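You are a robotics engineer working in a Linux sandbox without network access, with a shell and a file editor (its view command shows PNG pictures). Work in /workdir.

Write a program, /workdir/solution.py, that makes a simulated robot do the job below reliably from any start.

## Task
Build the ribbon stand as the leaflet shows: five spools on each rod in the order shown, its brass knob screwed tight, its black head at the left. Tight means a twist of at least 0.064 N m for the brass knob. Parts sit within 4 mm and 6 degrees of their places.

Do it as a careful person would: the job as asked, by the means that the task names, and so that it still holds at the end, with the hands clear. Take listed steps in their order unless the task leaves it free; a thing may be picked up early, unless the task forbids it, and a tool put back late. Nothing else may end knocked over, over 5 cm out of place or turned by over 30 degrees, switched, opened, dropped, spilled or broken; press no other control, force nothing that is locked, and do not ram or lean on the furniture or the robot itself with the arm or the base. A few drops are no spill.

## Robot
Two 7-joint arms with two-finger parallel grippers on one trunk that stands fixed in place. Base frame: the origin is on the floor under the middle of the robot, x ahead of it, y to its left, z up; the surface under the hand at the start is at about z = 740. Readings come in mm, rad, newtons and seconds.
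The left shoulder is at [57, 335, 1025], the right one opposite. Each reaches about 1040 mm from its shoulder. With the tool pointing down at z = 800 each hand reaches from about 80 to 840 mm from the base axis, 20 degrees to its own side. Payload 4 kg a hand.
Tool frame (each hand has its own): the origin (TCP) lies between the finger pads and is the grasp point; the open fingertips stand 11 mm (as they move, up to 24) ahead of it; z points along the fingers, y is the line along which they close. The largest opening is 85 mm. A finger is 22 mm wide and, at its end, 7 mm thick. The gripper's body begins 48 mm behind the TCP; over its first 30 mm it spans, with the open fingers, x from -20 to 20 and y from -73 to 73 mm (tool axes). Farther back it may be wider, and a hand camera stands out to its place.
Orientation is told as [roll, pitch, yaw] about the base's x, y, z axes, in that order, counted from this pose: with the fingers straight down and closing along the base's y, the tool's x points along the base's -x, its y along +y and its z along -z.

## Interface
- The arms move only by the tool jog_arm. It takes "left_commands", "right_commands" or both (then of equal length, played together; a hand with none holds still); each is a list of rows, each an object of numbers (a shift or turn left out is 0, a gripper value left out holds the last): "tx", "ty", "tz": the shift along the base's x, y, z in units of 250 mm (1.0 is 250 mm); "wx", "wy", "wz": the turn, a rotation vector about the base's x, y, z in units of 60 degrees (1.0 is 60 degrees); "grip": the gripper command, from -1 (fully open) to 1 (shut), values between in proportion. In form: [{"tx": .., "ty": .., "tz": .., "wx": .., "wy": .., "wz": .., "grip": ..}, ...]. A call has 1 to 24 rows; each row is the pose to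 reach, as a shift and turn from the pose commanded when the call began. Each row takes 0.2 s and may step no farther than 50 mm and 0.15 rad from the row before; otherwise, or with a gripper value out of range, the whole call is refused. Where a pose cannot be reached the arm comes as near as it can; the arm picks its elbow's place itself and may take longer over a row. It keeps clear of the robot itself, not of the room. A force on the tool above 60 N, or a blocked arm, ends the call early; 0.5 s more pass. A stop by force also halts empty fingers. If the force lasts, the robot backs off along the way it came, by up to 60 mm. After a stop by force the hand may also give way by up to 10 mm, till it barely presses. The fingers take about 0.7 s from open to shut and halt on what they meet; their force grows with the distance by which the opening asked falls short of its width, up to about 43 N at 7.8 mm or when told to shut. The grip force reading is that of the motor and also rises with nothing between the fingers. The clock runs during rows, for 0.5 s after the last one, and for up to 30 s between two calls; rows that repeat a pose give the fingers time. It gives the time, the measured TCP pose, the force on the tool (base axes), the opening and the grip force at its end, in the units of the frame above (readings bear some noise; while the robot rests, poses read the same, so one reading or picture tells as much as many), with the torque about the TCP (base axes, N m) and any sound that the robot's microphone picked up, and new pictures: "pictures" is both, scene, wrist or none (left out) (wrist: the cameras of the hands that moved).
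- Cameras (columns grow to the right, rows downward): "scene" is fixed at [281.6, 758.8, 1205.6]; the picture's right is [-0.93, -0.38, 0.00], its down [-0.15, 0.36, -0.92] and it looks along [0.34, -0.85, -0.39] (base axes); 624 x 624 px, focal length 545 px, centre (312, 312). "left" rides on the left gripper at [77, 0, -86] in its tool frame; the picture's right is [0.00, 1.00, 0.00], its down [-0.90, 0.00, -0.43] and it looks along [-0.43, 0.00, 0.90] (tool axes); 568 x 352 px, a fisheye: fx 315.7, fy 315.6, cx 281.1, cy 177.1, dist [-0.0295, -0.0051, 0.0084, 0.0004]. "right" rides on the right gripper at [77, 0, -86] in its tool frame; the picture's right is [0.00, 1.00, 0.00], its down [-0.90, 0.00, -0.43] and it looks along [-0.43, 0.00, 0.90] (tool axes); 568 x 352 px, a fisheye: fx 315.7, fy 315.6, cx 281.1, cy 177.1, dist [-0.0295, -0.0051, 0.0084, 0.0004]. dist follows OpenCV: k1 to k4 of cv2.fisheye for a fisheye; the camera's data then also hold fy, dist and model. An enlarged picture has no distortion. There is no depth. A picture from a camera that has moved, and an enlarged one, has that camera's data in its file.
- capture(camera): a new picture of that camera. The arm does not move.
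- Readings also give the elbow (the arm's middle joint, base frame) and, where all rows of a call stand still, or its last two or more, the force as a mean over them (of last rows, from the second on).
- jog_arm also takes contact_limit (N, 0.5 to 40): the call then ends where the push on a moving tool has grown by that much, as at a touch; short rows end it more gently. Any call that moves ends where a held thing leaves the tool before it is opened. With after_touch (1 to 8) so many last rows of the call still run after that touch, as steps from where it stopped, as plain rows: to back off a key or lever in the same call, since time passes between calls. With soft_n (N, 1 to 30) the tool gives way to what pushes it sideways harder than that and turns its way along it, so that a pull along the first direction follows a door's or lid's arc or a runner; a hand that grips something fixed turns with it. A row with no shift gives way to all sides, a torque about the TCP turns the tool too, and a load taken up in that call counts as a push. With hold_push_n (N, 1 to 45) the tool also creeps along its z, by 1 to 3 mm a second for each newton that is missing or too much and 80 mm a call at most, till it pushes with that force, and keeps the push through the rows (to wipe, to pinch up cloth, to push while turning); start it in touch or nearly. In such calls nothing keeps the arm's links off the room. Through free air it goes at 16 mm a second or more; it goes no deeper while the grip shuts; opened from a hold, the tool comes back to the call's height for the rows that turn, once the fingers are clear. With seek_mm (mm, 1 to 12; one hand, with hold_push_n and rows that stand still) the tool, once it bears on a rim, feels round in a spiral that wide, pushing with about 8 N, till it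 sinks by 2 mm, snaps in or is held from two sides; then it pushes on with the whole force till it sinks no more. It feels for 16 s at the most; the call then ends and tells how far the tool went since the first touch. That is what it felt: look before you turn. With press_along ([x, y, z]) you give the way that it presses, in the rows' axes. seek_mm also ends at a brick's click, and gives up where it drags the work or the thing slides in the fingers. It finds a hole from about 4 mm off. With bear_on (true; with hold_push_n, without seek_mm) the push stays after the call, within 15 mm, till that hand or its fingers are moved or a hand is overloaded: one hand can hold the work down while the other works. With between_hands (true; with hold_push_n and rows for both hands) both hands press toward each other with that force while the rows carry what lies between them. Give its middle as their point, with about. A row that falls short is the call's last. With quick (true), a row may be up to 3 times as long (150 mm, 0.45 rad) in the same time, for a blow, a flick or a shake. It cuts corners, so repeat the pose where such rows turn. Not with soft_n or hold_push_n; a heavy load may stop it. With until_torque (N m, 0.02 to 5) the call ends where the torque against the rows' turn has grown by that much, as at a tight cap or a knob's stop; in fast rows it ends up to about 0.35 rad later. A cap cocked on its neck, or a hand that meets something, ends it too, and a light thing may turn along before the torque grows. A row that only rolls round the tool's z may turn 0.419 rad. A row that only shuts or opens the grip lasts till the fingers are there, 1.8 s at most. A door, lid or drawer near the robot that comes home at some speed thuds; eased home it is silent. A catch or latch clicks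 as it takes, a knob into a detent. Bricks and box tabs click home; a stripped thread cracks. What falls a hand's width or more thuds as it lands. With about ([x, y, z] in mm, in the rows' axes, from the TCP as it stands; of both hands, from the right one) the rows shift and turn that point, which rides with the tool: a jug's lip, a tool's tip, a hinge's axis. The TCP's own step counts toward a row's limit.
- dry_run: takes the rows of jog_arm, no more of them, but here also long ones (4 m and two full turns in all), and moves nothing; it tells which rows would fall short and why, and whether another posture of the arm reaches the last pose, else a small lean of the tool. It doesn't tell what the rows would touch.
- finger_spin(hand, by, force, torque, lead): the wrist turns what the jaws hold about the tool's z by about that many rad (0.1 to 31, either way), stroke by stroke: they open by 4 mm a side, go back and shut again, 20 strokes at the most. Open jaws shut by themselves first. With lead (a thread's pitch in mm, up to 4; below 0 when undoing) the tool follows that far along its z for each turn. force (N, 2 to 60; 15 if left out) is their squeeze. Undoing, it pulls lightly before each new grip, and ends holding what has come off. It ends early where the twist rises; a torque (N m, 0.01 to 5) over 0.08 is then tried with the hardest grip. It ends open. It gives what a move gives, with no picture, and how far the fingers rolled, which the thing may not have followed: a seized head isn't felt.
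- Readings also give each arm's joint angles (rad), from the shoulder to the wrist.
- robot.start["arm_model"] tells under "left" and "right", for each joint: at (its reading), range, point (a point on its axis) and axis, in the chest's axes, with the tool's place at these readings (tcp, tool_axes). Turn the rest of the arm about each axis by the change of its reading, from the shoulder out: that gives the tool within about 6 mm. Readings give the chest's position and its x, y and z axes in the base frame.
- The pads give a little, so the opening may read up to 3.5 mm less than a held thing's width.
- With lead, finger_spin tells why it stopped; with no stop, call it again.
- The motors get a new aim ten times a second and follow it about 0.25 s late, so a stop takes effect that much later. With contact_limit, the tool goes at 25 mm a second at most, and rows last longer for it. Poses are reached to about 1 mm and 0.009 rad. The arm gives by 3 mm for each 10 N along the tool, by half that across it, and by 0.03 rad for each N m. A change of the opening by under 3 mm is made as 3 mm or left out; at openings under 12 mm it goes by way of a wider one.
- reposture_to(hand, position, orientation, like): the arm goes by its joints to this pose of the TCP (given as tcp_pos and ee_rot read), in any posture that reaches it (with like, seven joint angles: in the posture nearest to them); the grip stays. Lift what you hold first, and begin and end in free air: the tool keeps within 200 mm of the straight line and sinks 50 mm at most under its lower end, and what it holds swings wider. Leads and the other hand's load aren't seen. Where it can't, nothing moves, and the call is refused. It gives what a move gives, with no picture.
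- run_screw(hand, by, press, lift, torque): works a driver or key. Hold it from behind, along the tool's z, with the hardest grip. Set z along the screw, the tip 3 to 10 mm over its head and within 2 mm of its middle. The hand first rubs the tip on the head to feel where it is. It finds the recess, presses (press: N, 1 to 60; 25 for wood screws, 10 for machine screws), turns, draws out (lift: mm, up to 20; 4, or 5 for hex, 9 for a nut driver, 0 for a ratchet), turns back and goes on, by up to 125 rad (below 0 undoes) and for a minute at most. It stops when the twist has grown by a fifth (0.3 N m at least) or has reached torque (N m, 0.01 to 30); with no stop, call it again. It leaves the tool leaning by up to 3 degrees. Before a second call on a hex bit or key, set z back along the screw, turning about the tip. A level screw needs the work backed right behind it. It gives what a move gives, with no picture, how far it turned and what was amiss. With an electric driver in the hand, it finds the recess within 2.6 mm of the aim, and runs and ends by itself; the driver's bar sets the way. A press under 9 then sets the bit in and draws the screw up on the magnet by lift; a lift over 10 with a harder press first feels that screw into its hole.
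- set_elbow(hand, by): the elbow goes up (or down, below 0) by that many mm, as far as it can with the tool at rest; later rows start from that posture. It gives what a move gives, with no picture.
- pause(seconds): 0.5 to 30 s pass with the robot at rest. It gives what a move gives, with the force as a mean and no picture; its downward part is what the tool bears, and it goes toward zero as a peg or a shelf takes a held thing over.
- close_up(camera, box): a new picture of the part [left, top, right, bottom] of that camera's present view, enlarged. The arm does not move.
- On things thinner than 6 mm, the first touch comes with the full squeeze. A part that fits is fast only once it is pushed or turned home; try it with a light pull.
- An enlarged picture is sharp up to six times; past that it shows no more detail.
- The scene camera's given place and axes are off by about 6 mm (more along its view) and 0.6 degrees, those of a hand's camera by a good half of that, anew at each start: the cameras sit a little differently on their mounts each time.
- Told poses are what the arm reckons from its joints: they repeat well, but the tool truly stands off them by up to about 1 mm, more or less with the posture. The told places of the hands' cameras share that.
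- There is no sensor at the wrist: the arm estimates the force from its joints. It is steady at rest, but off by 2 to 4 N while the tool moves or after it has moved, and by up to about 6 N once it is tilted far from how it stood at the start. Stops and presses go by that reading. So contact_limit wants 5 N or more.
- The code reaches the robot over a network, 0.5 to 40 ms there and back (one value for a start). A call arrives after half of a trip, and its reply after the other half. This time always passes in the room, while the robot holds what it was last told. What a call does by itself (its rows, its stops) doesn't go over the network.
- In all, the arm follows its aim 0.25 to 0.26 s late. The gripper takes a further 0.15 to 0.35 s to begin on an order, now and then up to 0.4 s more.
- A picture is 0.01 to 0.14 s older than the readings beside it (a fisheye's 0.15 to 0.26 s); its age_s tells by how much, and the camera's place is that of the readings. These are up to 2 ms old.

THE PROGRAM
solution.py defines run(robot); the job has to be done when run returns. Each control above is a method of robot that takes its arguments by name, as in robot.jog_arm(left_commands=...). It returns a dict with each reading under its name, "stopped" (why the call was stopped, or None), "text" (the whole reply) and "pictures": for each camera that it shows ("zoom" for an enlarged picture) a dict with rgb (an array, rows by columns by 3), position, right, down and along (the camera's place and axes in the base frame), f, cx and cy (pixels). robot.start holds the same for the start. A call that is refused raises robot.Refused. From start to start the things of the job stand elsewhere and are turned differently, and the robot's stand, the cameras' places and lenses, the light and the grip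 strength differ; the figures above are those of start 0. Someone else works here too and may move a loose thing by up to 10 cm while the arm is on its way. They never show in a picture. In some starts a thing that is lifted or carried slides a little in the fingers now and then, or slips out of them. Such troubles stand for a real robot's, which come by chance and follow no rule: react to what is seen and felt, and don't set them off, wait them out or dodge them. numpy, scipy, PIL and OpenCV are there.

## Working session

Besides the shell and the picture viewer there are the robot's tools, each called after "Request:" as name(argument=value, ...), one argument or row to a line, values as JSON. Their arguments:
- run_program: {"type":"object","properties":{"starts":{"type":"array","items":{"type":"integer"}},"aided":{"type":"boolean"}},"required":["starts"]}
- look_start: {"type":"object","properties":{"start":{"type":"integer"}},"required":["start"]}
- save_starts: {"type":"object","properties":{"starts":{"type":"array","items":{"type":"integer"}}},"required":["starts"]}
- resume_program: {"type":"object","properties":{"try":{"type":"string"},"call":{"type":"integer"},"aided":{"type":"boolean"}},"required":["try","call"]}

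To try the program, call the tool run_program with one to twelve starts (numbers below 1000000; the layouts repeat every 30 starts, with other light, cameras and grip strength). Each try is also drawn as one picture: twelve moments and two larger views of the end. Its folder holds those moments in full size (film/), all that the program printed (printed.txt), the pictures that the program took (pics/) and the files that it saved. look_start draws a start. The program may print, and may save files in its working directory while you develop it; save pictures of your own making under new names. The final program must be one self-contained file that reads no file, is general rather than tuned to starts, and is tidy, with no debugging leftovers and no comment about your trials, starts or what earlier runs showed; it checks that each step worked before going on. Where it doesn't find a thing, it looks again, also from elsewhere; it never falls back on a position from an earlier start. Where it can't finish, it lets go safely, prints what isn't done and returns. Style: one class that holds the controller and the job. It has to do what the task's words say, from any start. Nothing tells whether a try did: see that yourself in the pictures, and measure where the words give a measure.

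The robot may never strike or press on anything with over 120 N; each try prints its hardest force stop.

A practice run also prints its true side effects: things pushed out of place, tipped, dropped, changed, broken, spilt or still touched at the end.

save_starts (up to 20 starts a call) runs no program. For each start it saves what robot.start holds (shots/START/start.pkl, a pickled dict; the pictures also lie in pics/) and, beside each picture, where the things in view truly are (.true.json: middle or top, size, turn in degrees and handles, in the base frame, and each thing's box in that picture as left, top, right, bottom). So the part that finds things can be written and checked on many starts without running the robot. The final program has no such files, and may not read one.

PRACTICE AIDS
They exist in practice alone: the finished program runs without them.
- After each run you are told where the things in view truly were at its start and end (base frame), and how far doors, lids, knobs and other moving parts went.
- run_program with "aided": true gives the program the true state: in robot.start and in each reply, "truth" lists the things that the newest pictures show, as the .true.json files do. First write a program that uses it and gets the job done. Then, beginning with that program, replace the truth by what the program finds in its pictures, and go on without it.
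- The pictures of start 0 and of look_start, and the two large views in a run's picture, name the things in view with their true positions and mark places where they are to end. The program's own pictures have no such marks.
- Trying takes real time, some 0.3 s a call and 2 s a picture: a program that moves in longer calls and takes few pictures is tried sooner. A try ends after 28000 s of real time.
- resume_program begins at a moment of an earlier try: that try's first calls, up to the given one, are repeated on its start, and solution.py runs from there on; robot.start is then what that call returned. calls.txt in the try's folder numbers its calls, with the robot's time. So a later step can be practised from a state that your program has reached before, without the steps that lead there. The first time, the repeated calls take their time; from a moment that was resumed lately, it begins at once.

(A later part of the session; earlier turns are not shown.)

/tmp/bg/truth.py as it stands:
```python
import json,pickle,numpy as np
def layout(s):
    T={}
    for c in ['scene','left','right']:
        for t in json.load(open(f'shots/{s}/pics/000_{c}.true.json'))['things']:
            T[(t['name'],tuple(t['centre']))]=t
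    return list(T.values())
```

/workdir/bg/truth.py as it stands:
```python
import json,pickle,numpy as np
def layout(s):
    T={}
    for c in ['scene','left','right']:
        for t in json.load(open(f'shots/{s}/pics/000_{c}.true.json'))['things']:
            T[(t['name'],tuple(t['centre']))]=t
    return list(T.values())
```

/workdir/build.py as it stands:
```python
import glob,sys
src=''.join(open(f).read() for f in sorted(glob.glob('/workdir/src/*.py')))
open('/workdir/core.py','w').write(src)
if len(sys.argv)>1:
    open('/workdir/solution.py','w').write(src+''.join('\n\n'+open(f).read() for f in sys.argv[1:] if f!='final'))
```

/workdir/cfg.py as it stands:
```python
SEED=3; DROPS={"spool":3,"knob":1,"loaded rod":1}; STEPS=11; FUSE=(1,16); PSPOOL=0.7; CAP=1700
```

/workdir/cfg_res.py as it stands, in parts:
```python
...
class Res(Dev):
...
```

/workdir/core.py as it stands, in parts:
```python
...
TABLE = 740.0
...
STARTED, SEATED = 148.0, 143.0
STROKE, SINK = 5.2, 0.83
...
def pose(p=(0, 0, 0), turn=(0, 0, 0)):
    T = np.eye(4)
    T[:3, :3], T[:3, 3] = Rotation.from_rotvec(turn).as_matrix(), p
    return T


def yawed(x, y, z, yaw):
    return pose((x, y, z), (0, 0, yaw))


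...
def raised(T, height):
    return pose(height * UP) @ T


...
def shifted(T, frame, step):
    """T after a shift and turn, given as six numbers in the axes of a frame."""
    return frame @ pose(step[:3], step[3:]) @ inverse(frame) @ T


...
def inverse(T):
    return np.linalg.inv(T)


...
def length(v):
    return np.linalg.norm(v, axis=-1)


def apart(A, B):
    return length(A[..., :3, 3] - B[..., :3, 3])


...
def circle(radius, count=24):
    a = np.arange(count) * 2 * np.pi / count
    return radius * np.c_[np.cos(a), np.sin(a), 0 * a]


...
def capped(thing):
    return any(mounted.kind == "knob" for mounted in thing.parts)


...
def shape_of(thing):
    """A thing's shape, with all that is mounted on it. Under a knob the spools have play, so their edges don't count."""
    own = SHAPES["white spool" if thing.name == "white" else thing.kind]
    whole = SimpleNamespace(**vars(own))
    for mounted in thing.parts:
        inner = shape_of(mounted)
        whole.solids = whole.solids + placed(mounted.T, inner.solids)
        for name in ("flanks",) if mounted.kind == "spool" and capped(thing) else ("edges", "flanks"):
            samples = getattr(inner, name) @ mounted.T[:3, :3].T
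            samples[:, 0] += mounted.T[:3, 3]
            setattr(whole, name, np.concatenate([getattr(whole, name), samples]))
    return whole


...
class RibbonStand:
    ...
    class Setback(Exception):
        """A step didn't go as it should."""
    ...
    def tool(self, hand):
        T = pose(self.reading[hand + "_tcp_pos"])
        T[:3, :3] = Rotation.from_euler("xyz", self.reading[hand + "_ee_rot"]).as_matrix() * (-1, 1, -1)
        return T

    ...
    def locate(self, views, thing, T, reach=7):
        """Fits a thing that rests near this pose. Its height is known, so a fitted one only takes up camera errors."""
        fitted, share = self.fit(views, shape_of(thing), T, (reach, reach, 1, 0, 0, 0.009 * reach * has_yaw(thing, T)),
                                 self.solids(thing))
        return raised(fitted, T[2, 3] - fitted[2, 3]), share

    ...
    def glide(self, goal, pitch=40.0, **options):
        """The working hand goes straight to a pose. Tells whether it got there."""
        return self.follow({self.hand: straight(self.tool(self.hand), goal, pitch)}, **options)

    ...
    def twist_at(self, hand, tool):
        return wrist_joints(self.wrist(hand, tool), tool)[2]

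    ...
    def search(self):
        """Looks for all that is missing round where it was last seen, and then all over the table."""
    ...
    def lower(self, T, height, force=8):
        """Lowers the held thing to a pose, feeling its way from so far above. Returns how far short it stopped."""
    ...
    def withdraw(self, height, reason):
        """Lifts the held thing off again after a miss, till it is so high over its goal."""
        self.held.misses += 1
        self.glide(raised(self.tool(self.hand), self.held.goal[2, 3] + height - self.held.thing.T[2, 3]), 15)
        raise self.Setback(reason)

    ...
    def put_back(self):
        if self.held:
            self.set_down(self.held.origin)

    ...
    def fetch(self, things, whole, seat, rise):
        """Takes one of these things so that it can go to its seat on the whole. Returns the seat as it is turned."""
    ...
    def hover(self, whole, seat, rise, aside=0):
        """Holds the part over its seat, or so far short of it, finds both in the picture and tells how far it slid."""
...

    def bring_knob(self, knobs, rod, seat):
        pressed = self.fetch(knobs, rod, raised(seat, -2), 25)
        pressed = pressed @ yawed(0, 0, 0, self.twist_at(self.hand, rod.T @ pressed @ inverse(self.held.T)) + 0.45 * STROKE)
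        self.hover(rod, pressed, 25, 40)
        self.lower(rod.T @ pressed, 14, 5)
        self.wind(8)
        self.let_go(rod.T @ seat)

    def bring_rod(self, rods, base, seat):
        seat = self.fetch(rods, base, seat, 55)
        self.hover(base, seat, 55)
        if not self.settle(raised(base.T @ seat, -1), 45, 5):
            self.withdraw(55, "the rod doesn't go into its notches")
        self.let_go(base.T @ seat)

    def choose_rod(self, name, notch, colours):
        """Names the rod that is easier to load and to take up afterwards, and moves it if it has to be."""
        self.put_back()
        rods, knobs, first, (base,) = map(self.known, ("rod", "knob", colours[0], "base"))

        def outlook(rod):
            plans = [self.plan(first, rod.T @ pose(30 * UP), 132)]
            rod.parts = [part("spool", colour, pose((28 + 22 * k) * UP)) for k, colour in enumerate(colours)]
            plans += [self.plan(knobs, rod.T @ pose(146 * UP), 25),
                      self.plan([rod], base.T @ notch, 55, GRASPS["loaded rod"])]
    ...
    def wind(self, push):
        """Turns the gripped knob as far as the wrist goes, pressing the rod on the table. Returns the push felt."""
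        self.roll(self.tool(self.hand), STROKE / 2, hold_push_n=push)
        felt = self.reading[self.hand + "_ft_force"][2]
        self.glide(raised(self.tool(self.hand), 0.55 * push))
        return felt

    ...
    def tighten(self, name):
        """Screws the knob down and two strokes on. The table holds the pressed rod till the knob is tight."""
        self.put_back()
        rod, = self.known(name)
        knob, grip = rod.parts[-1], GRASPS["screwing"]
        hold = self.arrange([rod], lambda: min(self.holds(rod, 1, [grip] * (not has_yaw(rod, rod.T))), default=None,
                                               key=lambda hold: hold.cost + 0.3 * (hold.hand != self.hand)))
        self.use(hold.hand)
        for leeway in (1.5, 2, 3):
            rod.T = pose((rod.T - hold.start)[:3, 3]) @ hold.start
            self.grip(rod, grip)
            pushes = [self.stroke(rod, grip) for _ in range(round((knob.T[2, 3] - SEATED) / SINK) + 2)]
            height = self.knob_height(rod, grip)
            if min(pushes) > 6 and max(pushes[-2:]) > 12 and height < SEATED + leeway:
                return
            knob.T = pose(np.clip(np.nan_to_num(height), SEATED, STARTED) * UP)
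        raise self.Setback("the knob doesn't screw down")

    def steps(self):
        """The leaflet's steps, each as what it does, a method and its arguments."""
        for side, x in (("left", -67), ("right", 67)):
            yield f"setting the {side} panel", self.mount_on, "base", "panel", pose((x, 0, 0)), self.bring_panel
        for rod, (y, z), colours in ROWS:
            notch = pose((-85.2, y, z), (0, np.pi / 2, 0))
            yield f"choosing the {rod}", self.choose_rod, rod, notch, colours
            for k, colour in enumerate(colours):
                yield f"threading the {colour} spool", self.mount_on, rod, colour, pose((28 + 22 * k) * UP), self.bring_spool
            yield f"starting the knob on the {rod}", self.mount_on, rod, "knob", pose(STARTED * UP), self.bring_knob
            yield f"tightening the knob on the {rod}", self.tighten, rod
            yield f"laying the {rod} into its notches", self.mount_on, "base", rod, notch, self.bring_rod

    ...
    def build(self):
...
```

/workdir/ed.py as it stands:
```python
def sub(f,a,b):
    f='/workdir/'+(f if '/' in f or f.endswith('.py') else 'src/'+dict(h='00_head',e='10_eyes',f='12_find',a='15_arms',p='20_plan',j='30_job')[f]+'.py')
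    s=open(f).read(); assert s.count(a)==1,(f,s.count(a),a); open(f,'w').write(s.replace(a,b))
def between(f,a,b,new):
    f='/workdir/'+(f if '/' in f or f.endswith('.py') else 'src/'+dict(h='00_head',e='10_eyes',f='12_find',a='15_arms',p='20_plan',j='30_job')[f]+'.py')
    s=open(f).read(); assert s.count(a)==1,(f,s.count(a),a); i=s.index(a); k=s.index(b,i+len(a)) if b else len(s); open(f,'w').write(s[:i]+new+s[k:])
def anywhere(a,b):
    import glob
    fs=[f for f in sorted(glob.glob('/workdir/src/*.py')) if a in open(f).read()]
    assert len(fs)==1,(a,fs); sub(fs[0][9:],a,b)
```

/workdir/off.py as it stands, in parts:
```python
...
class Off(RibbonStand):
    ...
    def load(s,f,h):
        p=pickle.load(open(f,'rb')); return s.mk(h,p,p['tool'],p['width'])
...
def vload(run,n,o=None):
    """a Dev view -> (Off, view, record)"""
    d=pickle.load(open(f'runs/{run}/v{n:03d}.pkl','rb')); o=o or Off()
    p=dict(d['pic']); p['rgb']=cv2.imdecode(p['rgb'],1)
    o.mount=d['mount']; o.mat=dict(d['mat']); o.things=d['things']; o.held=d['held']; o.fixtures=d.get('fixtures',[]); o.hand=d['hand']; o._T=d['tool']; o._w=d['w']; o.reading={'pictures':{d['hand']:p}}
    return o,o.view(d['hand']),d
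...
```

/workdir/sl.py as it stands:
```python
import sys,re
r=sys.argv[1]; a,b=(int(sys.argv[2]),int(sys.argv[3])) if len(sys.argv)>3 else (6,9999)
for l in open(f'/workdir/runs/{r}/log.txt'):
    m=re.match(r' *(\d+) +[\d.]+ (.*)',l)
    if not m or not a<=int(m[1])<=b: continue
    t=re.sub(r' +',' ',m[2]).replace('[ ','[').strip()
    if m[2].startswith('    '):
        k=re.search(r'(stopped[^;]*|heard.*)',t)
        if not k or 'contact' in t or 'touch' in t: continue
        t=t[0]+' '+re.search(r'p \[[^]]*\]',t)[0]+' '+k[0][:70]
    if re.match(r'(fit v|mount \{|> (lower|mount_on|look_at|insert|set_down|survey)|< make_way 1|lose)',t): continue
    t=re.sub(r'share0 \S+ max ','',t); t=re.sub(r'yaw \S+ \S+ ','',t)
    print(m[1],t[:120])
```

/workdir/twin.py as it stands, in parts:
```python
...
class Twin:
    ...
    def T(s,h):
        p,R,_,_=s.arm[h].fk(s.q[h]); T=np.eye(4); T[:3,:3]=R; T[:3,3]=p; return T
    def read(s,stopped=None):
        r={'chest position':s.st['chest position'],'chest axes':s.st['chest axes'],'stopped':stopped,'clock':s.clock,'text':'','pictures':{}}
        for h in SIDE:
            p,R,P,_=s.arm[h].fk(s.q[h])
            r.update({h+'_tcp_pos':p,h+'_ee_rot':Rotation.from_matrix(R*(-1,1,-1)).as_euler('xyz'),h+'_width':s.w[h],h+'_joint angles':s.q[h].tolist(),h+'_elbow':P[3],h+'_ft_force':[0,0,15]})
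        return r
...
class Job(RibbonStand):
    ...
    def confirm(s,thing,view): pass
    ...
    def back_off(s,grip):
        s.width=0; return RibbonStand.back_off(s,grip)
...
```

```bash
cd /workdir && cat > t45.py <<'EOF'
"""rod (+5) share in the view after the knob's starting stroke, in place and displaced"""
from off import *
import glob,re,sys
R=[]
for r in ('035','043','049'):
  for d in sorted(glob.glob('runs/%s_*'%r)):
    log=open(d+'/log.txt').read().split('\n')
    for k,l in enumerate(log):
        if '> wind 8' not in l: continue
        m=[re.search(r'confirm v(\d+) knob',x) for x in log[k:k+9]]; m=[x for x in m if x]
        if not m: continue
        o,v,D=vload(d[5:],int(m[0].group(1)))
        rod=[t for t in o.things if t.kind=='rod' and len(t.parts)==5][0]
        knob=[t for t in o.things if t.kind=='knob' and t.T is not None and t.T[2,3]>800][0]
        T0=rod.T; T,sh=o.locate([v],rod,T0); out=[sh,apart(T,T0)]
        for dist in (12,20,40):
            res=[]
            for p in circle(dist,4):
                P=pose(D['tool'][:3,:3]@p*(1,1,0)); K=knob.T; knob.T=P@K
                F,s=o.locate([v],rod,P@T0); knob.T=K
                res.append(np.nan_to_num(s)*(apart(F,T0)>5))
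            out.append(max(res))
        R.append(out); print(d[5:],m[0].group(1),np.array(out))
R=np.array(R); print(np.sort(R[:,0])[:10],[np.sort(R[:,k])[-6:] for k in (1,2,3,4)])
EOF
time python3 t45.py | tail -30
```

```text
043_start95 36 [0.61 1.35 0.44 0.34 0.17]
043_start95 79 [0.39 6.08 0.35 0.29 0.22]
043_start97 33 [0.66 1.57 0.46 0.35 0.19]
043_start97 66 [0.54 1.7  0.43 0.32 0.21]
049_start180 31 [0.67 0.88 0.42 0.32 0.17]
049_start180 73 [0.6  2.57 0.41 0.32 0.21]
049_start181 35 [0.62 0.79 0.45 0.38 0.24]
049_start181 68 [0.58 0.75 0.39 0.34 0.18]
049_start184 33 [0.68 0.32 0.37 0.29 0.22]
049_start184 66 [0.53 1.88 0.61 0.41 0.2 ]
049_start184 85 [0.63 2.46 0.51 0.38 0.2 ]
049_start185 33 [0.58 3.52 0.36 0.29 0.18]
049_start185 66 [0.51 2.81 0.41 0.28 0.19]
049_start186 34 [0.66 0.83 0.4  0.31 0.2 ]
049_start186 67 [0.69 0.67 0.39 0.32 0.19]
049_start188 31 [0.62 0.87 0.37 0.3  0.22]
049_start188 65 [0.57 3.76 0.59 0.33 0.32]
049_start189 31 [0.69 1.74 0.43 0.3  0.21]
049_start189 71 [0.62 0.78 0.27 0.32 0.15]
049_start191 33 [0.62 0.99 0.42 0.29 0.19]
049_start191 66 [0.53 1.59 0.42 0.3  0.25]
049_start192 33 [0.66 0.88 0.45 0.31 0.21]
049_start192 68 [0.55 1.01 0.46 0.33 0.21]
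049_start193 31 [0.57 1.22 0.42 0.31 0.21]
049_start193 64 [0.59 1.58 0.46 0.37 0.17]
049_start198 31 [0.62 2.25 0.38 0.3  0.18]
049_start198 68 [0.19 8.23 0.45 0.48 0.2 ]
049_start199 35 [0.66 1.02 0.45 0.35 0.25]
049_start199 68 [0.6  1.77 0.   0.37 0.29]
[0.19 0.37 0.39 0.47 0.48 0.51 0.51 0.53 0.53 0.53] [array([5.89, 6.08, 6.31, 6.82, 7.33, 8.23]), array([0.51, 0.52, 0.59, 0.6 , 0.61, 0.62]), array([0.38, 0.38, 0.38, 0.39, 0.41, 0.48]), array([0.25, 0.25, 0.26, 0.26, 0.29, 0.32])]
real	0m42.478s
user	0m41.621s
sys	0m0.689s
```

```bash
cd /workdir && cat > t46.py <<'EOF'
"""true displacement of the rod (tool axes) over the knob's starting stroke, and each later stroke"""
from off import *
import glob,re,sys
for r in sys.argv[1:]:
  for d in sorted(glob.glob('runs/%s_*'%r)):
    log=open(d+'/log.txt').read().split('\n')
    for k,l in enumerate(log):
        if '> wind 8' not in l: continue
        m=[x for x in [re.search(r'confirm v(\d+) knob',x) for x in log[k:k+9]] if x]
        if not m: continue
        n=int(m[0].group(1)); A=pickle.load(open(d+'/v%03d.pkl'%(n-1),'rb')); B=pickle.load(open(d+'/v%03d.pkl'%n,'rb'))
        c=B['tool'][:3,3]
        def rod(D):
            ts=[t for t in D['truth'] if 'ribbon' in t['name'] and t['centre'][2]>860 and t.get('tilt',0)<10]
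            return np.array(min(ts,key=lambda t:length((c-t['centre'])[:2]))['centre'],float) if ts else np.full(3,np.nan)
        dd=(rod(B)-rod(A))@B['tool'][:3,:3]
        z=[re.search(r' p \[\s*\S+\s+\S+\s+(\d+)\]',x) for x in log[k-3:k+5]]
        print(d[5:],n,'moved',dd[:2],'held',inverse(A['held'].T)[:3,3],'z',[x.group(1) for x in z if x], '<<<' if length(dd)>3.5 else '')
EOF
python3 t46.py 029 035 043 049 | sort -k20 | awk '{print}' | cut -c1-150
```

```text
029_start31 43 moved [0.85 1.13] held [ 0.24 -0.   27.  ] z ['926', '916', '915', '915', '915'] 
029_start31 76 moved [-1.28  0.61] held [ 0.45  0.   27.7 ] z ['927', '917', '916', '916', '915'] 
029_start34 31 moved [-1.26  0.64] held [-0.67  0.   27.2 ] z ['927', '916', '916', '916', '916'] 
029_start34 64 moved [1.85 5.52] held [ 0.1  0.  27.6] z ['928', '916', '916', '916', '916'] <<<
029_start38 39 moved [-0.81 -1.16] held [-0.32  0.   27.1 ] z ['926', '916', '915', '915', '914'] 
029_start38 73 moved [2.11 4.94] held [ 0.11 -0.   26.6 ] z ['928', '918', '915', '915', '914'] <<<
029_start41 32 moved [ 1.62 -1.54] held [-0.42  0.28 33.83] z ['934', '926', '923', '923', '924'] 
029_start41 69 moved [-0.76 -1.19] held [-0.89 -0.   26.9 ] z ['926', '916', '915', '915', '915'] 
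029_start42 39 moved [-0.32  1.97] held [ 0.44 -0.   26.6 ] z ['925', '915', '914', '915', '916'] 
029_start42 79 moved [-2.55  1.23] held [-0.57 -0.   26.7 ] z ['925', '918', '915', '915', '916'] 
029_start45 35 moved [1.   0.08] held [-0.11 -0.   26.8 ] z ['927', '916', '914', '915', '915'] 
029_start45 69 moved [ 2.   -0.13] held [ 0.05 -0.   26.5 ] z ['926', '916', '915', '915', '915'] 
029_start47 36 moved [0. 0.] held [-0.05  0.   27.5 ] z ['927', '916', '916', '916', '916'] 
029_start47 69 moved [-1.   -0.03] held [ 0.27 -0.   26.9 ] z ['926', '916', '915', '915', '915'] 
029_start48 31 moved [-1.83 -1.28] held [-0.18 -0.   26.8 ] z ['926', '919', '915', '915', '916'] 
029_start48 67 moved [-0.18  0.98] held [-0.16  0.   27.4 ] z ['927', '917', '916', '916', '916'] 
035_start60 36 moved [-1.01  0.99] held [ 0.31 -0.   26.8 ] z ['926', '916', '915', '915', '915'] 
035_start60 69 moved [-0.9  -1.09] held [-0.16 -0.   26.9 ] z ['927', '916', '915', '915', '915'] 
035_start61 37 moved [-0.15  0.99] held [ 0.19 -0.   26.6 ] z ['926', '916', '915', '915', '915'] 
035_start61 70 moved [ 0.33 -0.94] held [ 0.02  0.   27.3 ] z ['928', '916', '916', '916', '914'] 
035_start63 33 moved [0.69 1.23] held [-0.44  0.   27.1 ] z ['927', '916', '915', '915', '915'] 
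035_start63 66 moved [-2.38  1.53] held [-0.31 -0.   26.3 ] z ['926', '918', '915', '915', '915'] 
035_start64 31 moved [-0.32  0.95] held [ 0.43 -0.   26.6 ] z ['927', '916', '915', '915', '915'] 
035_start64 65 moved [2.83 5.74] held [ 1.5   0.08 29.33] z ['928', '919', '915', '915', '915'] <<<
035_start65 41 moved [0. 0.] held [-0.35  0.   27.2 ] z ['927', '919', '915', '916', '915'] 
035_start65 74 moved [ 0.24 -0.97] held [ 0.12 -0.   27.  ] z ['927', '916', '915', '915', '915'] 
035_start68 35 moved [1.63 2.31] held [ 0.15 -0.   26.6 ] z ['926', '918', '915', '914', '914'] 
035_start68 85 moved [3.2  5.88] held [ 0.01 -0.   26.6 ] z ['928', '918', '915', '916', '916'] <<<
035_start69 31 moved [0. 0.] held [ 0.48 -0.   26.7 ] z ['926', '916', '915', '915', '915'] 
035_start69 68 moved [-0.91 -0.42] held [-0.71  0.   27.3 ] z ['927', '916', '915', '915', '915'] 
035_start70 31 moved [0.97 1.03] held [ 0.36 -0.   26.4 ] z ['926', '916', '915', '915', '915'] 
035_start70 64 moved [0. 0.] held [ 0.79  0.   27.6 ] z ['927', '916', '915', '916', '916'] 
035_start71 35 moved [-1.89 -0.67] held [-0.17  0.4  30.35] z ['930', '919', '918', '919', '919'] 
035_start71 69 moved [-1.19  0.76] held [-0.08  0.   27.  ] z ['927', '916', '915', '915', '915'] 
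035_start72 38 moved [-1.51  3.83] held [ 0.64  0.21 46.15] z ['946', '938', '938', '938', '937'] <<<
035_start72 74 moved [ 0.31 -0.95] held [ 0.11 -0.   26.7 ] z ['926', '915', '914', '915', '915'] 
035_start73 31 moved [-1.   -0.05] held [-0.1  0.  27.5] z ['928', '916', '915', '916', '915'] 
035_start73 64 moved [-0.93 -1.06] held [-0.1 -0.  26.8] z ['926', '919', '915', '915', '914'] 
043_start107 31 moved [-1.72 -1.43] held [-0.29 -0.   26.7 ] z ['926', '916', '915', '915', '916'] 
043_start107 75 moved [0. 0.] held [ 0.53 -0.   27.  ] z ['926', '916', '915', '915', '915'] 
043_start130 31 moved [0. 0.] held [ 0.78 -0.   26.7 ] z ['927', '916', '915', '915', '915'] 
043_start130 64 moved [0.08 1.  ] held [-0.3  0.  27.7] z ['927', '916', '916', '918', '916'] 
043_start135 31 moved [-0.92 -1.07] held [-0.36 -0.   26.2 ] z ['925', '915', '914', '914', '916'] 
043_start135 65 moved [-1.84  2.14] held [-0.11  0.   27.6 ] z ['928', '917', '916', '916', '916'] 
043_start162 31 moved [-0.16  0.99] held [-0.07  0.   27.4 ] z ['927', '916', '915', '915', '915'] 
043_start162 73 moved [ 0.29 -0.96] held [-0.34  0.   27.2 ] z ['927', '916', '915', '915', '916'] 
043_start183 33 moved [ 0.28 -0.96] held [-0.01 -0.   26.7 ] z ['926', '916', '915', '915', '915'] 
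043_start183 66 moved [ 0.21 -0.98] held [ 0.37  0.   27.3 ] z ['926', '916', '915', '915', '915'] 
043_start74 33 moved [1.   0.09] held [-0.84 -0.   26.7 ] z ['927', '918', '914', '915', '915'] 
043_start74 66 moved [0. 0.] held [ 0.23 -0.   26.8 ] z ['927', '916', '915', '915', '916'] 
043_start76 39 moved [0.88 1.1 ] held [ 0.06 -0.   26.9 ] z ['926', '916', '915', '916', '918'] 
043_start76 72 moved [ 1.   -0.06] held [ 0.21  0.   27.3 ] z ['926', '916', '916', '918', '918'] 
043_start78 31 moved [-0.84 -1.14] held [ 0.71  0.   27.2 ] z ['927', '916', '916', '916', '915'] 
043_start78 67 moved [-0.98 -0.19] held [-0.04  0.   27.4 ] z ['927', '916', '916', '916', '914'] 
043_start79 33 moved [-0.89 -1.1 ] held [ 0.14  0.   27.3 ] z ['927', '916', '915', '916', '916'] 
043_start79 85 moved [-1.46 -1.69] held [-0.36  0.   27.5 ] z ['926', '917', '916', '916', '915'] 
043_start92 31 moved [-1.15  0.83] held [ 0.5  0.  27. ] z ['926', '919', '915', '916', '914'] 
043_start92 64 moved [ 0.28 -0.96] held [ 0.17 -0.   26.9 ] z ['926', '916', '915', '915', '915'] 
043_start95 36 moved [-1.72 -1.43] held [ 0.17  0.31 30.65] z ['930', '919', '919', '919', '917'] 
043_start95 79 moved [ 0.42 -1.95] held [-0.38 -0.   26.5 ] z ['927', '917', '916', '916', '916'] 
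043_start97 33 moved [-0.26  0.97] held [ 0.16 -0.   26.9 ] z ['927', '916', '915', '917', '916'] 
043_start97 66 moved [-0.41  0.91] held [-0.47  0.   27.7 ] z ['928', '918', '917', '918', '919'] 
049_start180 31 moved [0. 0.] held [ 0.57  0.   27.4 ] z ['926', '917', '915', '915', '914'] 
049_start180 73 moved [-0.9  -1.09] held [ 0.35 -0.67 31.02] z ['930', '920', '919', '919', '919'] 
049_start181 35 moved [-0.14  0.99] held [-0.36 -0.   26.9 ] z ['926', '916', '915', '915', '915'] 
049_start181 68 moved [0. 0.] held [ 0.46 -0.   27.  ] z ['926', '916', '915', '915', '913'] 
049_start184 33 moved [-0.95 -0.32] held [ 0.62  0.   27.  ] z ['927', '916', '915', '915', '914'] 
049_start184 66 moved [1.74 1.4 ] held [-0.61  0.   27.1 ] z ['928', '919', '919', '919', '919'] 
049_start184 85 moved [ 0.2  -0.98] held [-0.4 -0.  26.4] z ['927', '915', '915', '915', '915'] 
049_start185 33 moved [-2.7  -1.65] held [ 0.51  0.   27.4 ] z ['928', '916', '916', '916', '915'] 
049_start185 66 moved [-1.74 -1.41] held [ 0.22  0.   27.1 ] z ['927', '916', '916', '916', '917'] 
049_start186 34 moved [0. 0.] held [-0.11 -0.   26.9 ] z ['926', '916', '915', '915', '914'] 
049_start186 67 moved [1.   0.06] held [ 0.09  0.   27.2 ] z ['926', '916', '915', '915', '915'] 
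049_start188 31 moved [-0.98 -0.18] held [ 0.09  0.   27.4 ] z ['927', '917', '915', '916', '916'] 
049_start188 65 moved [0.07 4.99] held [ 2.15  0.5  28.44] z ['928', '920', '916', '916', '916'] <<<
049_start189 31 moved [-1.14  1.92] held [-0.28 -0.   26.6 ] z ['926', '916', '915', '916', '916'] 
049_start189 71 moved [0. 0.] held [ 0.03 -0.   26.51] z ['926', '916', '914', '916', '915'] 
049_start191 33 moved [-0.67  1.88] held [ 0.29  0.   27.3 ] z ['927', '916', '915', '916', '917'] 
049_start191 66 moved [-0.98 -0.21] held [ 0.2 -0.  26.5] z ['926', '915', '914', '914', '913'] 
049_start192 33 moved [-1.15  0.82] held [-0.08 -0.   26.9 ] z ['926', '919', '915', '915', '916'] 
049_start192 68 moved [-0.95 -0.31] held [ 0.39 -0.   26.4 ] z ['927', '916', '914', '916', '916'] 
049_start193 31 moved [-1.99 -0.15] held [-0.02 -0.   26.5 ] z ['926', '915', '915', '915', '915'] 
049_start193 64 moved [-2.92 -1.21] held [ 0.19 -0.   26.9 ] z ['926', '916', '915', '915', '914'] 
049_start198 31 moved [-1.13  0.85] held [-0.5  0.  27.3] z ['926', '918', '915', '916', '914'] 
049_start198 68 moved [  0.51 -23.34] held [ 0.16  0.22 37.36] z ['937', '926', '925', '925', '925'] <<<
049_start199 35 moved [0. 0.] held [ 0.45  0.   27.5 ] z ['926', '917', '915', '916', '914'] 
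049_start199 68 moved [-1.83 -0.81] held [-0.33 -0.   26.7 ] z ['926', '919', '914', '914', '914'] 
```

```bash
cd /workdir && cat > /tmp/e.py <<'EOF'
from ed import *
anywhere('''    """A thing's shape, with all that is mounted on it. Under a knob the spools have play, so their edges don't count."""''',
 '''    """A thing's shape, with all that is mounted on it.

    Edges that have play don't count: those of a rod in its notches, and the faces of spools under a knob.
    """''')
anywhere('''        for name in ("flanks",) if mounted.kind == "spool" and capped(thing) else ("edges", "flanks"):
            samples = getattr(inner, name) @ mounted.T[:3, :3].T
''','''        if mounted.kind == "rod":
            continue
        for name in ("flanks",) if mounted.kind == "spool" and capped(thing) else ("edges", "flanks"):
            samples = getattr(inner, name) @ mounted.T[:3, :3].T
''')
anywhere('pose((-85.2, y, z)','pose((-85, y, z)')
between('j','''    def bring_knob(self, knobs, rod, seat):''','''    def bring_rod(''','''    def bring_knob(self, knobs, rod, seat):
        """Starts a knob on the rod. The thread catches at once, and from then on the rod goes where the knob goes."""
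        pressed = self.fetch(knobs, rod, raised(seat, -2), 25)
        pressed = pressed @ yawed(0, 0, 0, self.twist_at(self.hand, rod.T @ pressed @ inverse(self.held.T)) + 0.45 * STROKE)
        self.hover(rod, pressed, 25, 40)
        knob, grip = self.held.thing, self.held.grip
        if apart(inverse(self.held.T), grip.tool) > 5:
            self.put_back()
            raise self.Setback("the knob has slid in the fingers")
        self.lower(rod.T @ pressed, 14, 5)
        self.wind(8)
        if knob.T[2, 3] < TABLE + SEATED - 2:
            self.withdraw(25, "the knob misses the rod")
        knob.T = rod.T @ seat
        view = self.back_off(grip)
        try:
            self.confirm(knob, view)
            rod.T = knob.T @ inverse(seat)
        except self.Setback:
            if self.locate([view], rod, rod.T)[1] > 0.4:
                raise
            knob.T = rod.T @ seat
            
''')
anywhere('''            knob.T = rod.T @ seat
            
''','''            knob.T = rod.T @ seat

''')
anywhere('''Screws the knob down and two strokes on.''','''Screws the knob down and three strokes on.''')
anywhere('''for leeway in (1.5, 2, 3):''','''for leeway in (2, 2.5, 3):''')
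anywhere('''/ SINK) + 2)]''','''/ SINK) + 3)]''')
EOF
PYTHONPATH=. python3 /tmp/e.py && python3 build.py dev.py && cat res.py | cut -c1-220 && cat e17.py | cut -c1-220 && cat tw.sh && sed -n 1,60p twin.py | cut -c1-200
```

```text
"""res.py RUN VIEW FROM TO: solution.py that goes on from the state saved with that view, with steps FROM..TO"""
import sys,pickle,base64,subprocess,re
run,n,a,b=sys.argv[1],*map(int,sys.argv[2:5])
d=pickle.load(open(f'runs/{run}/v{n:03d}.pkl','rb')); d0=pickle.load(open(f'runs/{run}/v008.pkl','rb'))
front=min(t.T[0,3] for t in d0['things'] if t.T is not None)
st=dict(things=d['things'],mount=d['mount'],mat=d['mat'],fixtures=d['fixtures'],hand=d['hand'],held=d['held'],front=front)
open('cfg_res.py','w').write(f'''
import base64 as _b
class Res(Dev):
    def look_round(s):
        vars(s).update(_pk.loads(_b.b64decode({base64.b64encode(pickle.dumps(st))!r}))); s.base=[t for t in s.things if t.kind=='base'][0]
    def steps(s): return list(Dev.steps(s))[{a}:{b}]
def run(robot):
    s=Res(robot)
    try: s.build()
    except Exception as e:
        s.log(_tb.format_exc()); print('EXC',repr(e))
    s.log('END real',round(_tm.time()-s.t0)); print('calls',s.calls,'clock',s.reading['clock'])
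''')
subprocess.run(['python3','build.py','dev.py','cfg_res.py']); print('resume at call',d['call'])
class Spin(Res):
    def tr(s):
        return min([t for t in s.reading['truth'] if 'rod' in t['name']],key=lambda t:length(np.array(t['centre'])[:2]-s.tool(s.hand)[:2,3]))
    def build(s):
        s.look_round(); s.hand=min(SIDE,key=s.opening); h=s.hand
        s.glide(raised(s.tool(h),2.5)); s.set_opening(50); s.glance(s.tool(h)); R=s.rolled(aimed((*s.tr()['centre'][:2],921),0),1.0); s.roll(R,1.0)
        for k,z in enumerate(ZS):
            c=np.array(s.tr()['centre']); R=s.rolled(aimed((*c[:2],z),0),1.0)
            s.glide(R); s.set_opening(0); z0=s.tool(h)[2,3]
            s.follow({h:[s.rolled(s.tool(h),v) for v in np.linspace(1.0,1.7,9)]},hold_push_n=15); z1=s.tool(h)[2,3]
            s.glide(raised(s.tool(h),0.55*15)); z2=s.tool(h)[2,3]; F=s.reading[h+'_ft_force'][2]
            s.follow({h:[s.tool(h)]},40,look=False); s.obey(s.robot.jog_arm,pictures='wrist',**{h+'_commands':[{}]})
            t=s.tr(); d=(np.array(t['centre'])-s.tool(h)[:3,3])@s.tool(h)[:3,:3]
            print('CYC z %.1f  %.1f %.1f %.1f F %.1f off %s tilt %s'%(z,z0,z1,z2,F,np.round(d[:2],1),t.get('tilt')),'HOOK' if (t.get('tilt') or 0)>0 or abs(d[1])>3.5 else '',file=s.L)
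            if (t.get('tilt') or 0)>20: break
            if (t.get('tilt') or 0)>0:
                s.glide(raised(s.tool(h),-5),2); s.set_opening(60); s.glance(s.tool(h)); print('CYC   after',s.tr()['centre'],s.tr().get('tilt'),file=s.L)
                if (s.tr().get('tilt') or 0)>20: break
ZS=[z+dz for dz in (0,.5,.25,.75) for z in (921,914,922,915,920,916,919,917,918,913)]
def run(robot):
    s=Spin(robot)
    try: s.build()
    except Exception as e:
        s.log(_tb.format_exc()); print('EXC',repr(e))
#!/bin/bash
cd /workdir; python3 build.py; export NB=1 OMP_NUM_THREADS=1 OPENBLAS_NUM_THREADS=1
printf '%s\n' "$@" | xargs -P2 -n1 python3 twin.py | stdbuf -oL cut -c1-${W:-330}
"""Kinematic twin: runs the job's logic against a min-norm IK model, with true poses instead of vision."""
import pickle, sys, copy, subprocess, time
import numpy as np
if __name__=='__main__' and not __import__('os').environ.get('NB'): subprocess.run(['python3','/workdir/build.py'])
from core import *
from truth import layout
np.set_printoptions(precision=2,suppress=True,linewidth=200)
def lg(R):
    v=np.array([R[2,1]-R[1,2],R[0,2]-R[2,0],R[1,0]-R[0,1]])/2; s=np.sqrt(v@v); c=(np.trace(R)-1)/2
    return v*np.arctan2(s,c)/s if s>1e-9 else v
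exec(open('kin0.py').read().split('def mkarms')[0])
class Refused(Exception): pass
class Twin:
    Refused=Refused
    def __init__(s,n):
        st=pickle.load(open(f'shots/{n}/start.pkl','rb'))
        s.arm={h:Arm(st['arm_model'][h],np.array(st['chest position']),st['chest axes'],h) for h in SIDE}
        s.q={h:np.array(st[h+'_joint angles']) for h in SIDE}; s.w={h:85. for h in SIDE}; s.clock=0; s.calls=0; s.st=st; s.hook=lambda h:None; s.closed=lambda h:0; s.verbose=0
        s.cmd={h:s.T(h) for h in SIDE}; s.start=s.read(); s.short=0; s.reposts=0; s.elbows=0; s.flips=0
    def T(s,h):
        p,R,_,_=s.arm[h].fk(s.q[h]); T=np.eye(4); T[:3,:3]=R; T[:3,3]=p; return T
    def read(s,stopped=None):
        r={'chest position':s.st['chest position'],'chest axes':s.st['chest axes'],'stopped':stopped,'clock':s.clock,'text':'','pictures':{}}
        for h in SIDE:
            p,R,P,_=s.arm[h].fk(s.q[h])
            r.update({h+'_tcp_pos':p,h+'_ee_rot':Rotation.from_matrix(R*(-1,1,-1)).as_euler('xyz'),h+'_width':s.w[h],h+'_joint angles':s.q[h].tolist(),h+'_elbow':P[3],h+'_ft_force':[0,0,15]})
        return r
    def track(s,h,G,null=None):
        a,q=s.arm[h],s.q[h]
        for k in range(14):
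            p,R,P,A=a.fk(q); e=np.r_[(G[:3,3]-p)/300,lg(G[:3,:3]@R.T)]
            if np.abs(e).max()<5e-4 and (null is None or k): break
            J=np.vstack([np.cross(A,p-P).T/300,A.T]); free=np.ones(7)
            for _ in range(3):
                Jf=J*free; dq=Jf.T@np.linalg.solve(Jf@Jf.T+2e-3*np.eye(6),e)
                hit=((q+dq<a.lim[:,0])|(q+dq>a.lim[:,1]))&(free>0)
                if not hit.any(): break
                free[hit]=0
            if null is not None and k==0:
                v=np.linalg.svd(J)[2][-1]; dz=(np.cross(A[:3],P[3]-P[:3])[:,2]*v[:3]).sum(); dq=dq+0.06*v*np.sign(dz)*null
            q=np.clip(q+dq/max(1,np.abs(dq).max()/0.2),a.lim[:,0],a.lim[:,1])
        s.q[h]=q; s.hook(h); T=s.T(h)
        return apart(T,G)<5 and length(turn_between(T,G))<0.05
    def jog_arm(s,left_commands=None,right_commands=None,pictures=None,**o):
        s.calls+=1; C={h:c for h,c in (('left',left_commands),('right',right_commands)) if c}; start=dict(s.cmd); ok=True; n=len(next(iter(C.values()))); assert n<=24
        for k in range(n):
            s.clock+=0.2
            for h,c in C.items():
                r=c[k]; G=pose(start[h][:3,3]+250*np.array([r['tx'],r['ty'],r['tz']]),np.radians(60)*np.array([r['wx'],r['wy'],r['wz']]))@pose(-start[h][:3,3])@start[h]
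                t=turn_between(s.cmd[h],G); roll=length(t)>0 and abs(unit(t)@G[:3,2])>0.98
                if apart(s.cmd[h],G)>50 or length(t)>(0.419 if roll else 0.15): print('ROW TOO LONG',apart(s.cmd[h],G),length(t)); raise Refused('row too long')
                ok&=s.track(h,G); s.cmd[h]=G
                if 'grip' in r: s.w[h]=max(42.5*(1-r['grip']),s.closed(h))
            if not ok:
                s.short+=1; s.cmd={h:s.T(h) for h in SIDE}; break
        if 'hold_push_n' in o:
            for h in C: s.cmd[h]=raised(s.cmd[h],-0.55*o['hold_push_n'])
        s.clock+=0.5
        for h in C:
            if s.verbose: print(s.calls,h[0],'n%d'%n,np.round(s.T(h)[:3,3]),np.round(s.q[h],1),'' if ok else 'SHORT')
```

```bash
cd /workdir && python3 res.py 049_start198 66 17 20
```

```text
resume at call 288
```

Request:
resume_program(
  try="049_start198",
  call=288,
  aided=true,
)

```text
start 198: the program ran to its end; ended at 964 s after 105 calls; force stops 0; side effects: none; picture: runs/050_start198/film.png
truly, at the start (base frame, mm): stand base middle [524.0, -115.0, 749.0], turned 22.0 degrees; side panel middle [737.0, 53.0, 815.0], turned -86.0 degrees; side panel middle [741.0, -7.0, 815.0], turned -86.0 degrees; spool rod middle [537.0, 132.0, 816.0], turned -72.0 degrees; red ribbon spool middle [686.0, -390.0, 751.0], turned 81.0 degrees; orange ribbon spool middle [721.0, -194.0, 751.0], turned -3.0 degrees; yellow ribbon spool middle [456.0, -386.0, 751.0], turned -82.0 degrees; green ribbon spool middle [583.0, -270.0, 751.0], turned -105.0 degrees; teal ribbon spool middle [540.0, -550.0, 751.0], turned 15.0 degrees; spool rod middle [505.0, 206.0, 816.0], turned 167.0 degrees; black ribbon spool middle [673.0, -308.0, 751.0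], turned -108.0 degrees; blue ribbon spool middle [449.0, -283.0, 751.0], turned 0.0 degrees; purple ribbon spool middle [671.0, 275.0, 751.0], turned -170.0 degrees; pink ribbon spool middle [543.0, -422.0, 751.0], turned 141.0 degrees; white ribbon spool middle [800.0, -424.0, 751.0], turned 134.0 degrees; brass knob middle [600.0, 206.0, 754.0], turned 65.0 degrees
truly, at the end (base frame, mm): stand base middle [524.0, -115.0, 749.0], turned 22.0 degrees; side panel middle [587.0, -90.0, 810.0], turned 22.0 degrees; side panel middle [462.0, -139.0, 810.0], turned 22.0 degrees; spool rod middle [530.0, -156.0, 808.0], turned 112.0 degrees; red ribbon spool middle [496.0, -169.0, 807.0], turned -69.0 degrees; orange ribbon spool middle [516.0, -161.0, 807.0], turned -68.0 degrees; yellow ribbon spool middle [541.0, -151.0, 807.0], turned -69.0 degrees; green ribbon spool middle [562.0, -143.0, 806.0], turned 112.0 degrees; teal ribbon spool middle [582.0, -135.0, 806.0], turned 112.0 degrees; spool rod middle [501.0, -81.0, 862.0], turned 112.0 degrees; black ribbon spool middle [466.0, -94.0, 861.0], turned -68.0 degrees; blue ribbon spool middle [487.0, -86.0, 861.0], turned 112.0 degrees; purple ribbon spool middle [512.0, -76.0, 860.0], turned 112.0 degrees; pink ribbon spool middle [532.0, -68.0, 860.0], turned -68.0 degrees; white ribbon spool middle [553.0, -60.0, 860.0], turned -68.0 degrees; brass knob middle [605.0, -126.0, 808.0], turned -69.0 degrees
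11 the knob has slid in the fingers
calls 105 clock 964.3
```

```bash
cd /workdir && cat > e18.py <<'EOF'
class Drag(Res):
    def hover(s,*a):
        r=Res.hover(s,*a)
        if s.held.thing.kind=='knob': s.held.grip=SimpleNamespace(**{**vars(s.held.grip),'tool':inverse(s.held.T)})
        return r
    def wind(s,push):
        r=Res.wind(s,push)
        if push==8 and MODE=='far': s.glide(raised(s.tool(s.hand),3)); s.glide(pose((-50,40,0))@s.tool(s.hand),10); s.glide(raised(s.tool(s.hand),-3))
        if push==8 and MODE=='topple':
            T=s.tool(s.hand); F=pose((*T[:2,3],TABLE+19)); s.glide(raised(T,10)); s.glide(raised(shifted(T,F,np.r_[0,0,0,-0.45,0,0]),8),10)
        return r
def run(robot):
    s=Drag(robot)
    try: s.build()
    except Exception as e:
        s.log(_tb.format_exc()); print('EXC',repr(e))
    s.log('END real',round(_tm.time()-s.t0)); print('calls',s.calls,'clock',s.reading['clock'])
EOF
python3 res.py 049_start198 66 17 19 && echo "MODE='hook'" > cfg.py && python3 build.py dev.py cfg_res.py e18.py cfg.py
```

```text
resume at call 288
```

Request:
resume_program(
  try="049_start198",
  call=288,
  aided=true,
)

```text
start 198: the program ran to its end; ended at 898 s after 73 calls; force stops 0; side effects: none; picture: runs/051_start198/film.png
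truly, at the start (base frame, mm): stand base middle [524.0, -115.0, 749.0], turned 22.0 degrees; side panel middle [737.0, 53.0, 815.0], turned -86.0 degrees; side panel middle [741.0, -7.0, 815.0], turned -86.0 degrees; spool rod middle [537.0, 132.0, 816.0], turned -72.0 degrees; red ribbon spool middle [686.0, -390.0, 751.0], turned 81.0 degrees; orange ribbon spool middle [721.0, -194.0, 751.0], turned -3.0 degrees; yellow ribbon spool middle [456.0, -386.0, 751.0], turned -82.0 degrees; green ribbon spool middle [583.0, -270.0, 751.0], turned -105.0 degrees; teal ribbon spool middle [540.0, -550.0, 751.0], turned 15.0 degrees; spool rod middle [505.0, 206.0, 816.0], turned 167.0 degrees; black ribbon spool middle [673.0, -308.0, 751.0], turned -108.0 degrees; blue ribbon spool middle [449.0, -283.0, 751.0], turned 0.0 degrees; purple ribbon spool middle [671.0, 275.0, 751.0], turned -170.0 degrees; pink ribbon spool middle [543.0, -422.0, 751.0], turned 141.0 degrees; white ribbon spool middle [800.0, -424.0, 751.0], turned 134.0 degrees; brass knob middle [600.0, 206.0, 754.0], turned 65.0 degrees
truly, at the end (base frame, mm): stand base middle [524.0, -115.0, 749.0], turned 22.0 degrees; side panel middle [587.0, -90.0, 810.0], turned 22.0 degrees; side panel middle [462.0, -139.0, 810.0], turned 22.0 degrees; spool rod middle [530.0, -156.0, 808.0], turned 112.0 degrees; red ribbon spool middle [496.0, -169.0, 807.0], turned -69.0 degrees; orange ribbon spool middle [516.0, -161.0, 807.0], turned -68.0 degrees; yellow ribbon spool middle [541.0, -151.0, 807.0], turned -69.0 degrees; green ribbon spool middle [561.0, -143.0, 806.0], turned 112.0 degrees; teal ribbon spool middle [582.0, -135.0, 806.0], turned 112.0 degrees; spool rod middle [556.0, 140.0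, 816.0], turned 40.0 degrees; black ribbon spool middle [556.0, 140.0, 779.0], turned -151.0 degrees; blue ribbon spool middle [557.0, 140.0, 801.0], turned -66.0 degrees; purple ribbon spool middle [557.0, 139.0, 823.0], turned -38.0 degrees; pink ribbon spool middle [557.0, 139.0, 845.0], turned 108.0 degrees; white ribbon spool middle [557.0, 139.0, 867.0], turned 137.0 degrees; brass knob middle [605.0, -126.0, 808.0], turned -69.0 degrees
calls 73 clock 897.9
```

```bash
cd /workdir && python3 sl.py 051_start198 0 22 | cut -c1-170; echo "MODE='far'" > cfg.py && python3 build.py dev.py cfg_res.py e18.py cfg.py
```

```text
1 refit v0 knob 10.6 0.89 [0.2 0.5 10.6] [0 -3 0] TRUTH [-49. 249.7 107.1] tilt 0.1 90
2 refit v1 knob 0.5 0.90 [0.1 0.1 -0.5] [0 -1 0] TRUTH [-49.7 249.4 117.4] tilt 0.4 90
2 confirm v1 rear rod +5 0.53 [0.3 -0.2 0. ] TRUTH [1.8 -0.5 0. ] tilt 0.0 0
5 l p [540 158 926] stopped in row 3 (left hand): the force on the tool changed by as much
5 < lower 3.4
5 > wind 8
7 < wind 8.1
9 confirm v2 knob +0 0.77 [2. -18.5 0. ] TRUTH [-63.2 267. 94. ] tilt 0.0 90
9 > tighten rear rod
13 confirm v3 rear rod +6 0.68 [-1.1 1. 0. ] TRUTH [-0.3 -0.9 0. ] tilt 0.0 0
15 confirm v4 rear rod +6 0.68 [1.4 0.3 0. ] TRUTH [1.1 -0.6 0. ] tilt 0.0 0
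17 > wind 15
19 < wind 15.9
21 confirm v5 rear rod +6 0.73 [1.4 -0.2 0. ] TRUTH [1.6 -0.9 0. ] tilt 0.0 0
```

Request:
resume_program(
  try="049_start198",
  call=288,
  aided=true,
)

```text
start 198: the program ran to its end; ended at 926 s after 84 calls; force stops 0; side effects: none; picture: runs/052_start198/film.png
truly, at the start (base frame, mm): stand base middle [524.0, -115.0, 749.0], turned 22.0 degrees; side panel middle [737.0, 53.0, 815.0], turned -86.0 degrees; side panel middle [741.0, -7.0, 815.0], turned -86.0 degrees; spool rod middle [537.0, 132.0, 816.0], turned -72.0 degrees; red ribbon spool middle [686.0, -390.0, 751.0], turned 81.0 degrees; orange ribbon spool middle [721.0, -194.0, 751.0], turned -3.0 degrees; yellow ribbon spool middle [456.0, -386.0, 751.0], turned -82.0 degrees; green ribbon spool middle [583.0, -270.0, 751.0], turned -105.0 degrees; teal ribbon spool middle [540.0, -550.0, 751.0], turned 15.0 degrees; spool rod middle [505.0, 206.0, 816.0], turned 167.0 degrees; black ribbon spool middle [673.0, -308.0, 751.0], turned -108.0 degrees; blue ribbon spool middle [449.0, -283.0, 751.0], turned 0.0 degrees; purple ribbon spool middle [671.0, 275.0, 751.0], turned -170.0 degrees; pink ribbon spool middle [543.0, -422.0, 751.0], turned 141.0 degrees; white ribbon spool middle [800.0, -424.0, 751.0], turned 134.0 degrees; brass knob middle [600.0, 206.0, 754.0], turned 65.0 degrees
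truly, at the end (base frame, mm): stand base middle [524.0, -115.0, 749.0], turned 22.0 degrees; side panel middle [587.0, -90.0, 810.0], turned 22.0 degrees; side panel middle [462.0, -139.0, 810.0], turned 22.0 degrees; spool rod middle [530.0, -156.0, 808.0], turned 112.0 degrees; red ribbon spool middle [496.0, -169.0, 807.0], turned -69.0 degrees; orange ribbon spool middle [516.0, -161.0, 807.0], turned -68.0 degrees; yellow ribbon spool middle [541.0, -151.0, 807.0], turned -69.0 degrees; green ribbon spool middle [561.0, -143.0, 806.0], turned 112.0 degrees; teal ribbon spool middle [582.0, -135.0, 806.0], turned 112.0 degrees; spool rod middle [495.0, 184.0, 816.0], turned 43.0 degrees; black ribbon spool middle [494.0, 184.0, 779.0], turned -148.0 degrees; blue ribbon spool middle [495.0, 184.0, 801.0], turned -63.0 degrees; purple ribbon spool middle [496.0, 183.0, 823.0], turned -35.0 degrees; pink ribbon spool middle [496.0, 183.0, 845.0], turned 110.0 degrees; white ribbon spool middle [496.0, 183.0, 867.0], turned 139.0 degrees; brass knob middle [605.0, -126.0, 808.0], turned -69.0 degrees
16 the rear rod isn't where it was
calls 84 clock 926.1
```

```bash
cd /workdir && python3 sl.py 052_start198 0 42 | cut -c1-170; echo "MODE='topple'" > cfg.py && python3 build.py dev.py cfg_res.py e18.py cfg.py
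```

```text
1 refit v0 knob 10.6 0.89 [0.2 0.5 10.6] [0 -3 0] TRUTH [-48.9 249.7 107.1] tilt 0.1 90
2 refit v1 knob 0.5 0.90 [0.1 0.1 -0.4] [0 -1 0] TRUTH [-49. 249.9 117.4] tilt 0.3 90
2 confirm v1 rear rod +5 0.53 [0.6 0.1 0. ] TRUTH [2.1 -0.2 0. ] tilt 0.0 0
5 l p [540 159 926] stopped in row 3 (left hand): the force on the tool changed by as much
5 < lower 3.0
5 > wind 8
7 < wind 6.3
12 confirm v2 knob +0 0.82 [7.8 3. 0. ] TRUTH [-57.1 288.9 94. ] tilt 0.0 90
12 > tighten rear rod
16 confirm v3 rear rod +6 0.40
16 SETBACK the rear rod isn't where it was
23 detect [('rear rod', [491, 181, 740], 1.0)]
23 > tighten rear rod
24 confirm v7 rear rod +6 0.68 [0.5 0.8 0. ] TRUTH [0.6 -0.1 0. ] tilt 0.0 0
26 confirm v8 rear rod +6 0.69 [0.7 -0.3 0. ] TRUTH [1.3 -0.4 0. ] tilt 0.0 0
28 > wind 15
30 < wind 13.9
32 confirm v9 rear rod +6 0.70 [-0.5 0.2 0. ] TRUTH [0.7 -0.2 0. ] tilt 0.0 0
34 > wind 15
36 < wind 17.1
38 confirm v10 rear rod +6 0.65 [0.5 0. 0. ] TRUTH [1.2 -1.1 0. ] tilt 0.0 0
40 > wind 15
42 < wind 12.7
```

Request:
resume_program(
  try="049_start198",
  call=288,
  aided=true,
)

```text
start 198: the program ran to its end; ended at 978 s after 102 calls; force stops 0; side effects: none; picture: runs/053_start198/film.png
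truly, at the start (base frame, mm): stand base middle [524.0, -115.0, 749.0], turned 22.0 degrees; side panel middle [737.0, 53.0, 815.0], turned -86.0 degrees; side panel middle [741.0, -7.0, 815.0], turned -86.0 degrees; spool rod middle [537.0, 132.0, 816.0], turned -72.0 degrees; red ribbon spool middle [686.0, -390.0, 751.0], turned 81.0 degrees; orange ribbon spool middle [721.0, -194.0, 751.0], turned -3.0 degrees; yellow ribbon spool middle [456.0, -386.0, 751.0], turned -82.0 degrees; green ribbon spool middle [583.0, -270.0, 751.0], turned -105.0 degrees; teal ribbon spool middle [540.0, -550.0, 751.0], turned 15.0 degrees; spool rod middle [505.0, 206.0, 816.0], turned 167.0 degrees; black ribbon spool middle [673.0, -308.0, 751.0], turned -108.0 degrees; blue ribbon spool middle [449.0, -283.0, 751.0], turned 0.0 degrees; purple ribbon spool middle [671.0, 275.0, 751.0], turned -170.0 degrees; pink ribbon spool middle [543.0, -422.0, 751.0], turned 141.0 degrees; white ribbon spool middle [800.0, -424.0, 751.0], turned 134.0 degrees; brass knob middle [600.0, 206.0, 754.0], turned 65.0 degrees
truly, at the end (base frame, mm): stand base middle [524.0, -115.0, 749.0], turned 22.0 degrees; side panel middle [587.0, -90.0, 810.0], turned 22.0 degrees; side panel middle [462.0, -139.0, 810.0], turned 22.0 degrees; spool rod middle [530.0, -156.0, 808.0], turned 112.0 degrees; red ribbon spool middle [496.0, -169.0, 807.0], turned -69.0 degrees; orange ribbon spool middle [516.0, -161.0, 807.0], turned -68.0 degrees; yellow ribbon spool middle [541.0, -151.0, 807.0], turned -69.0 degrees; green ribbon spool middle [561.0, -143.0, 806.0], turned 112.0 degrees; teal ribbon spool middle [582.0, -135.0, 806.0], turned 112.0 degrees; spool rod middle [596.0, 192.0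, 816.0], turned -59.0 degrees; black ribbon spool middle [598.0, 192.0, 779.0], turned 109.0 degrees; blue ribbon spool middle [598.0, 192.0, 801.0], turned -160.0 degrees; purple ribbon spool middle [595.0, 192.0, 823.0], turned -125.0 degrees; pink ribbon spool middle [596.0, 192.0, 845.0], turned 25.0 degrees; white ribbon spool middle [597.0, 191.0, 867.0], turned 54.0 degrees; brass knob middle [605.0, -126.0, 808.0], turned -69.0 degrees
14 the rear rod isn't where it was
calls 102 clock 977.8
```

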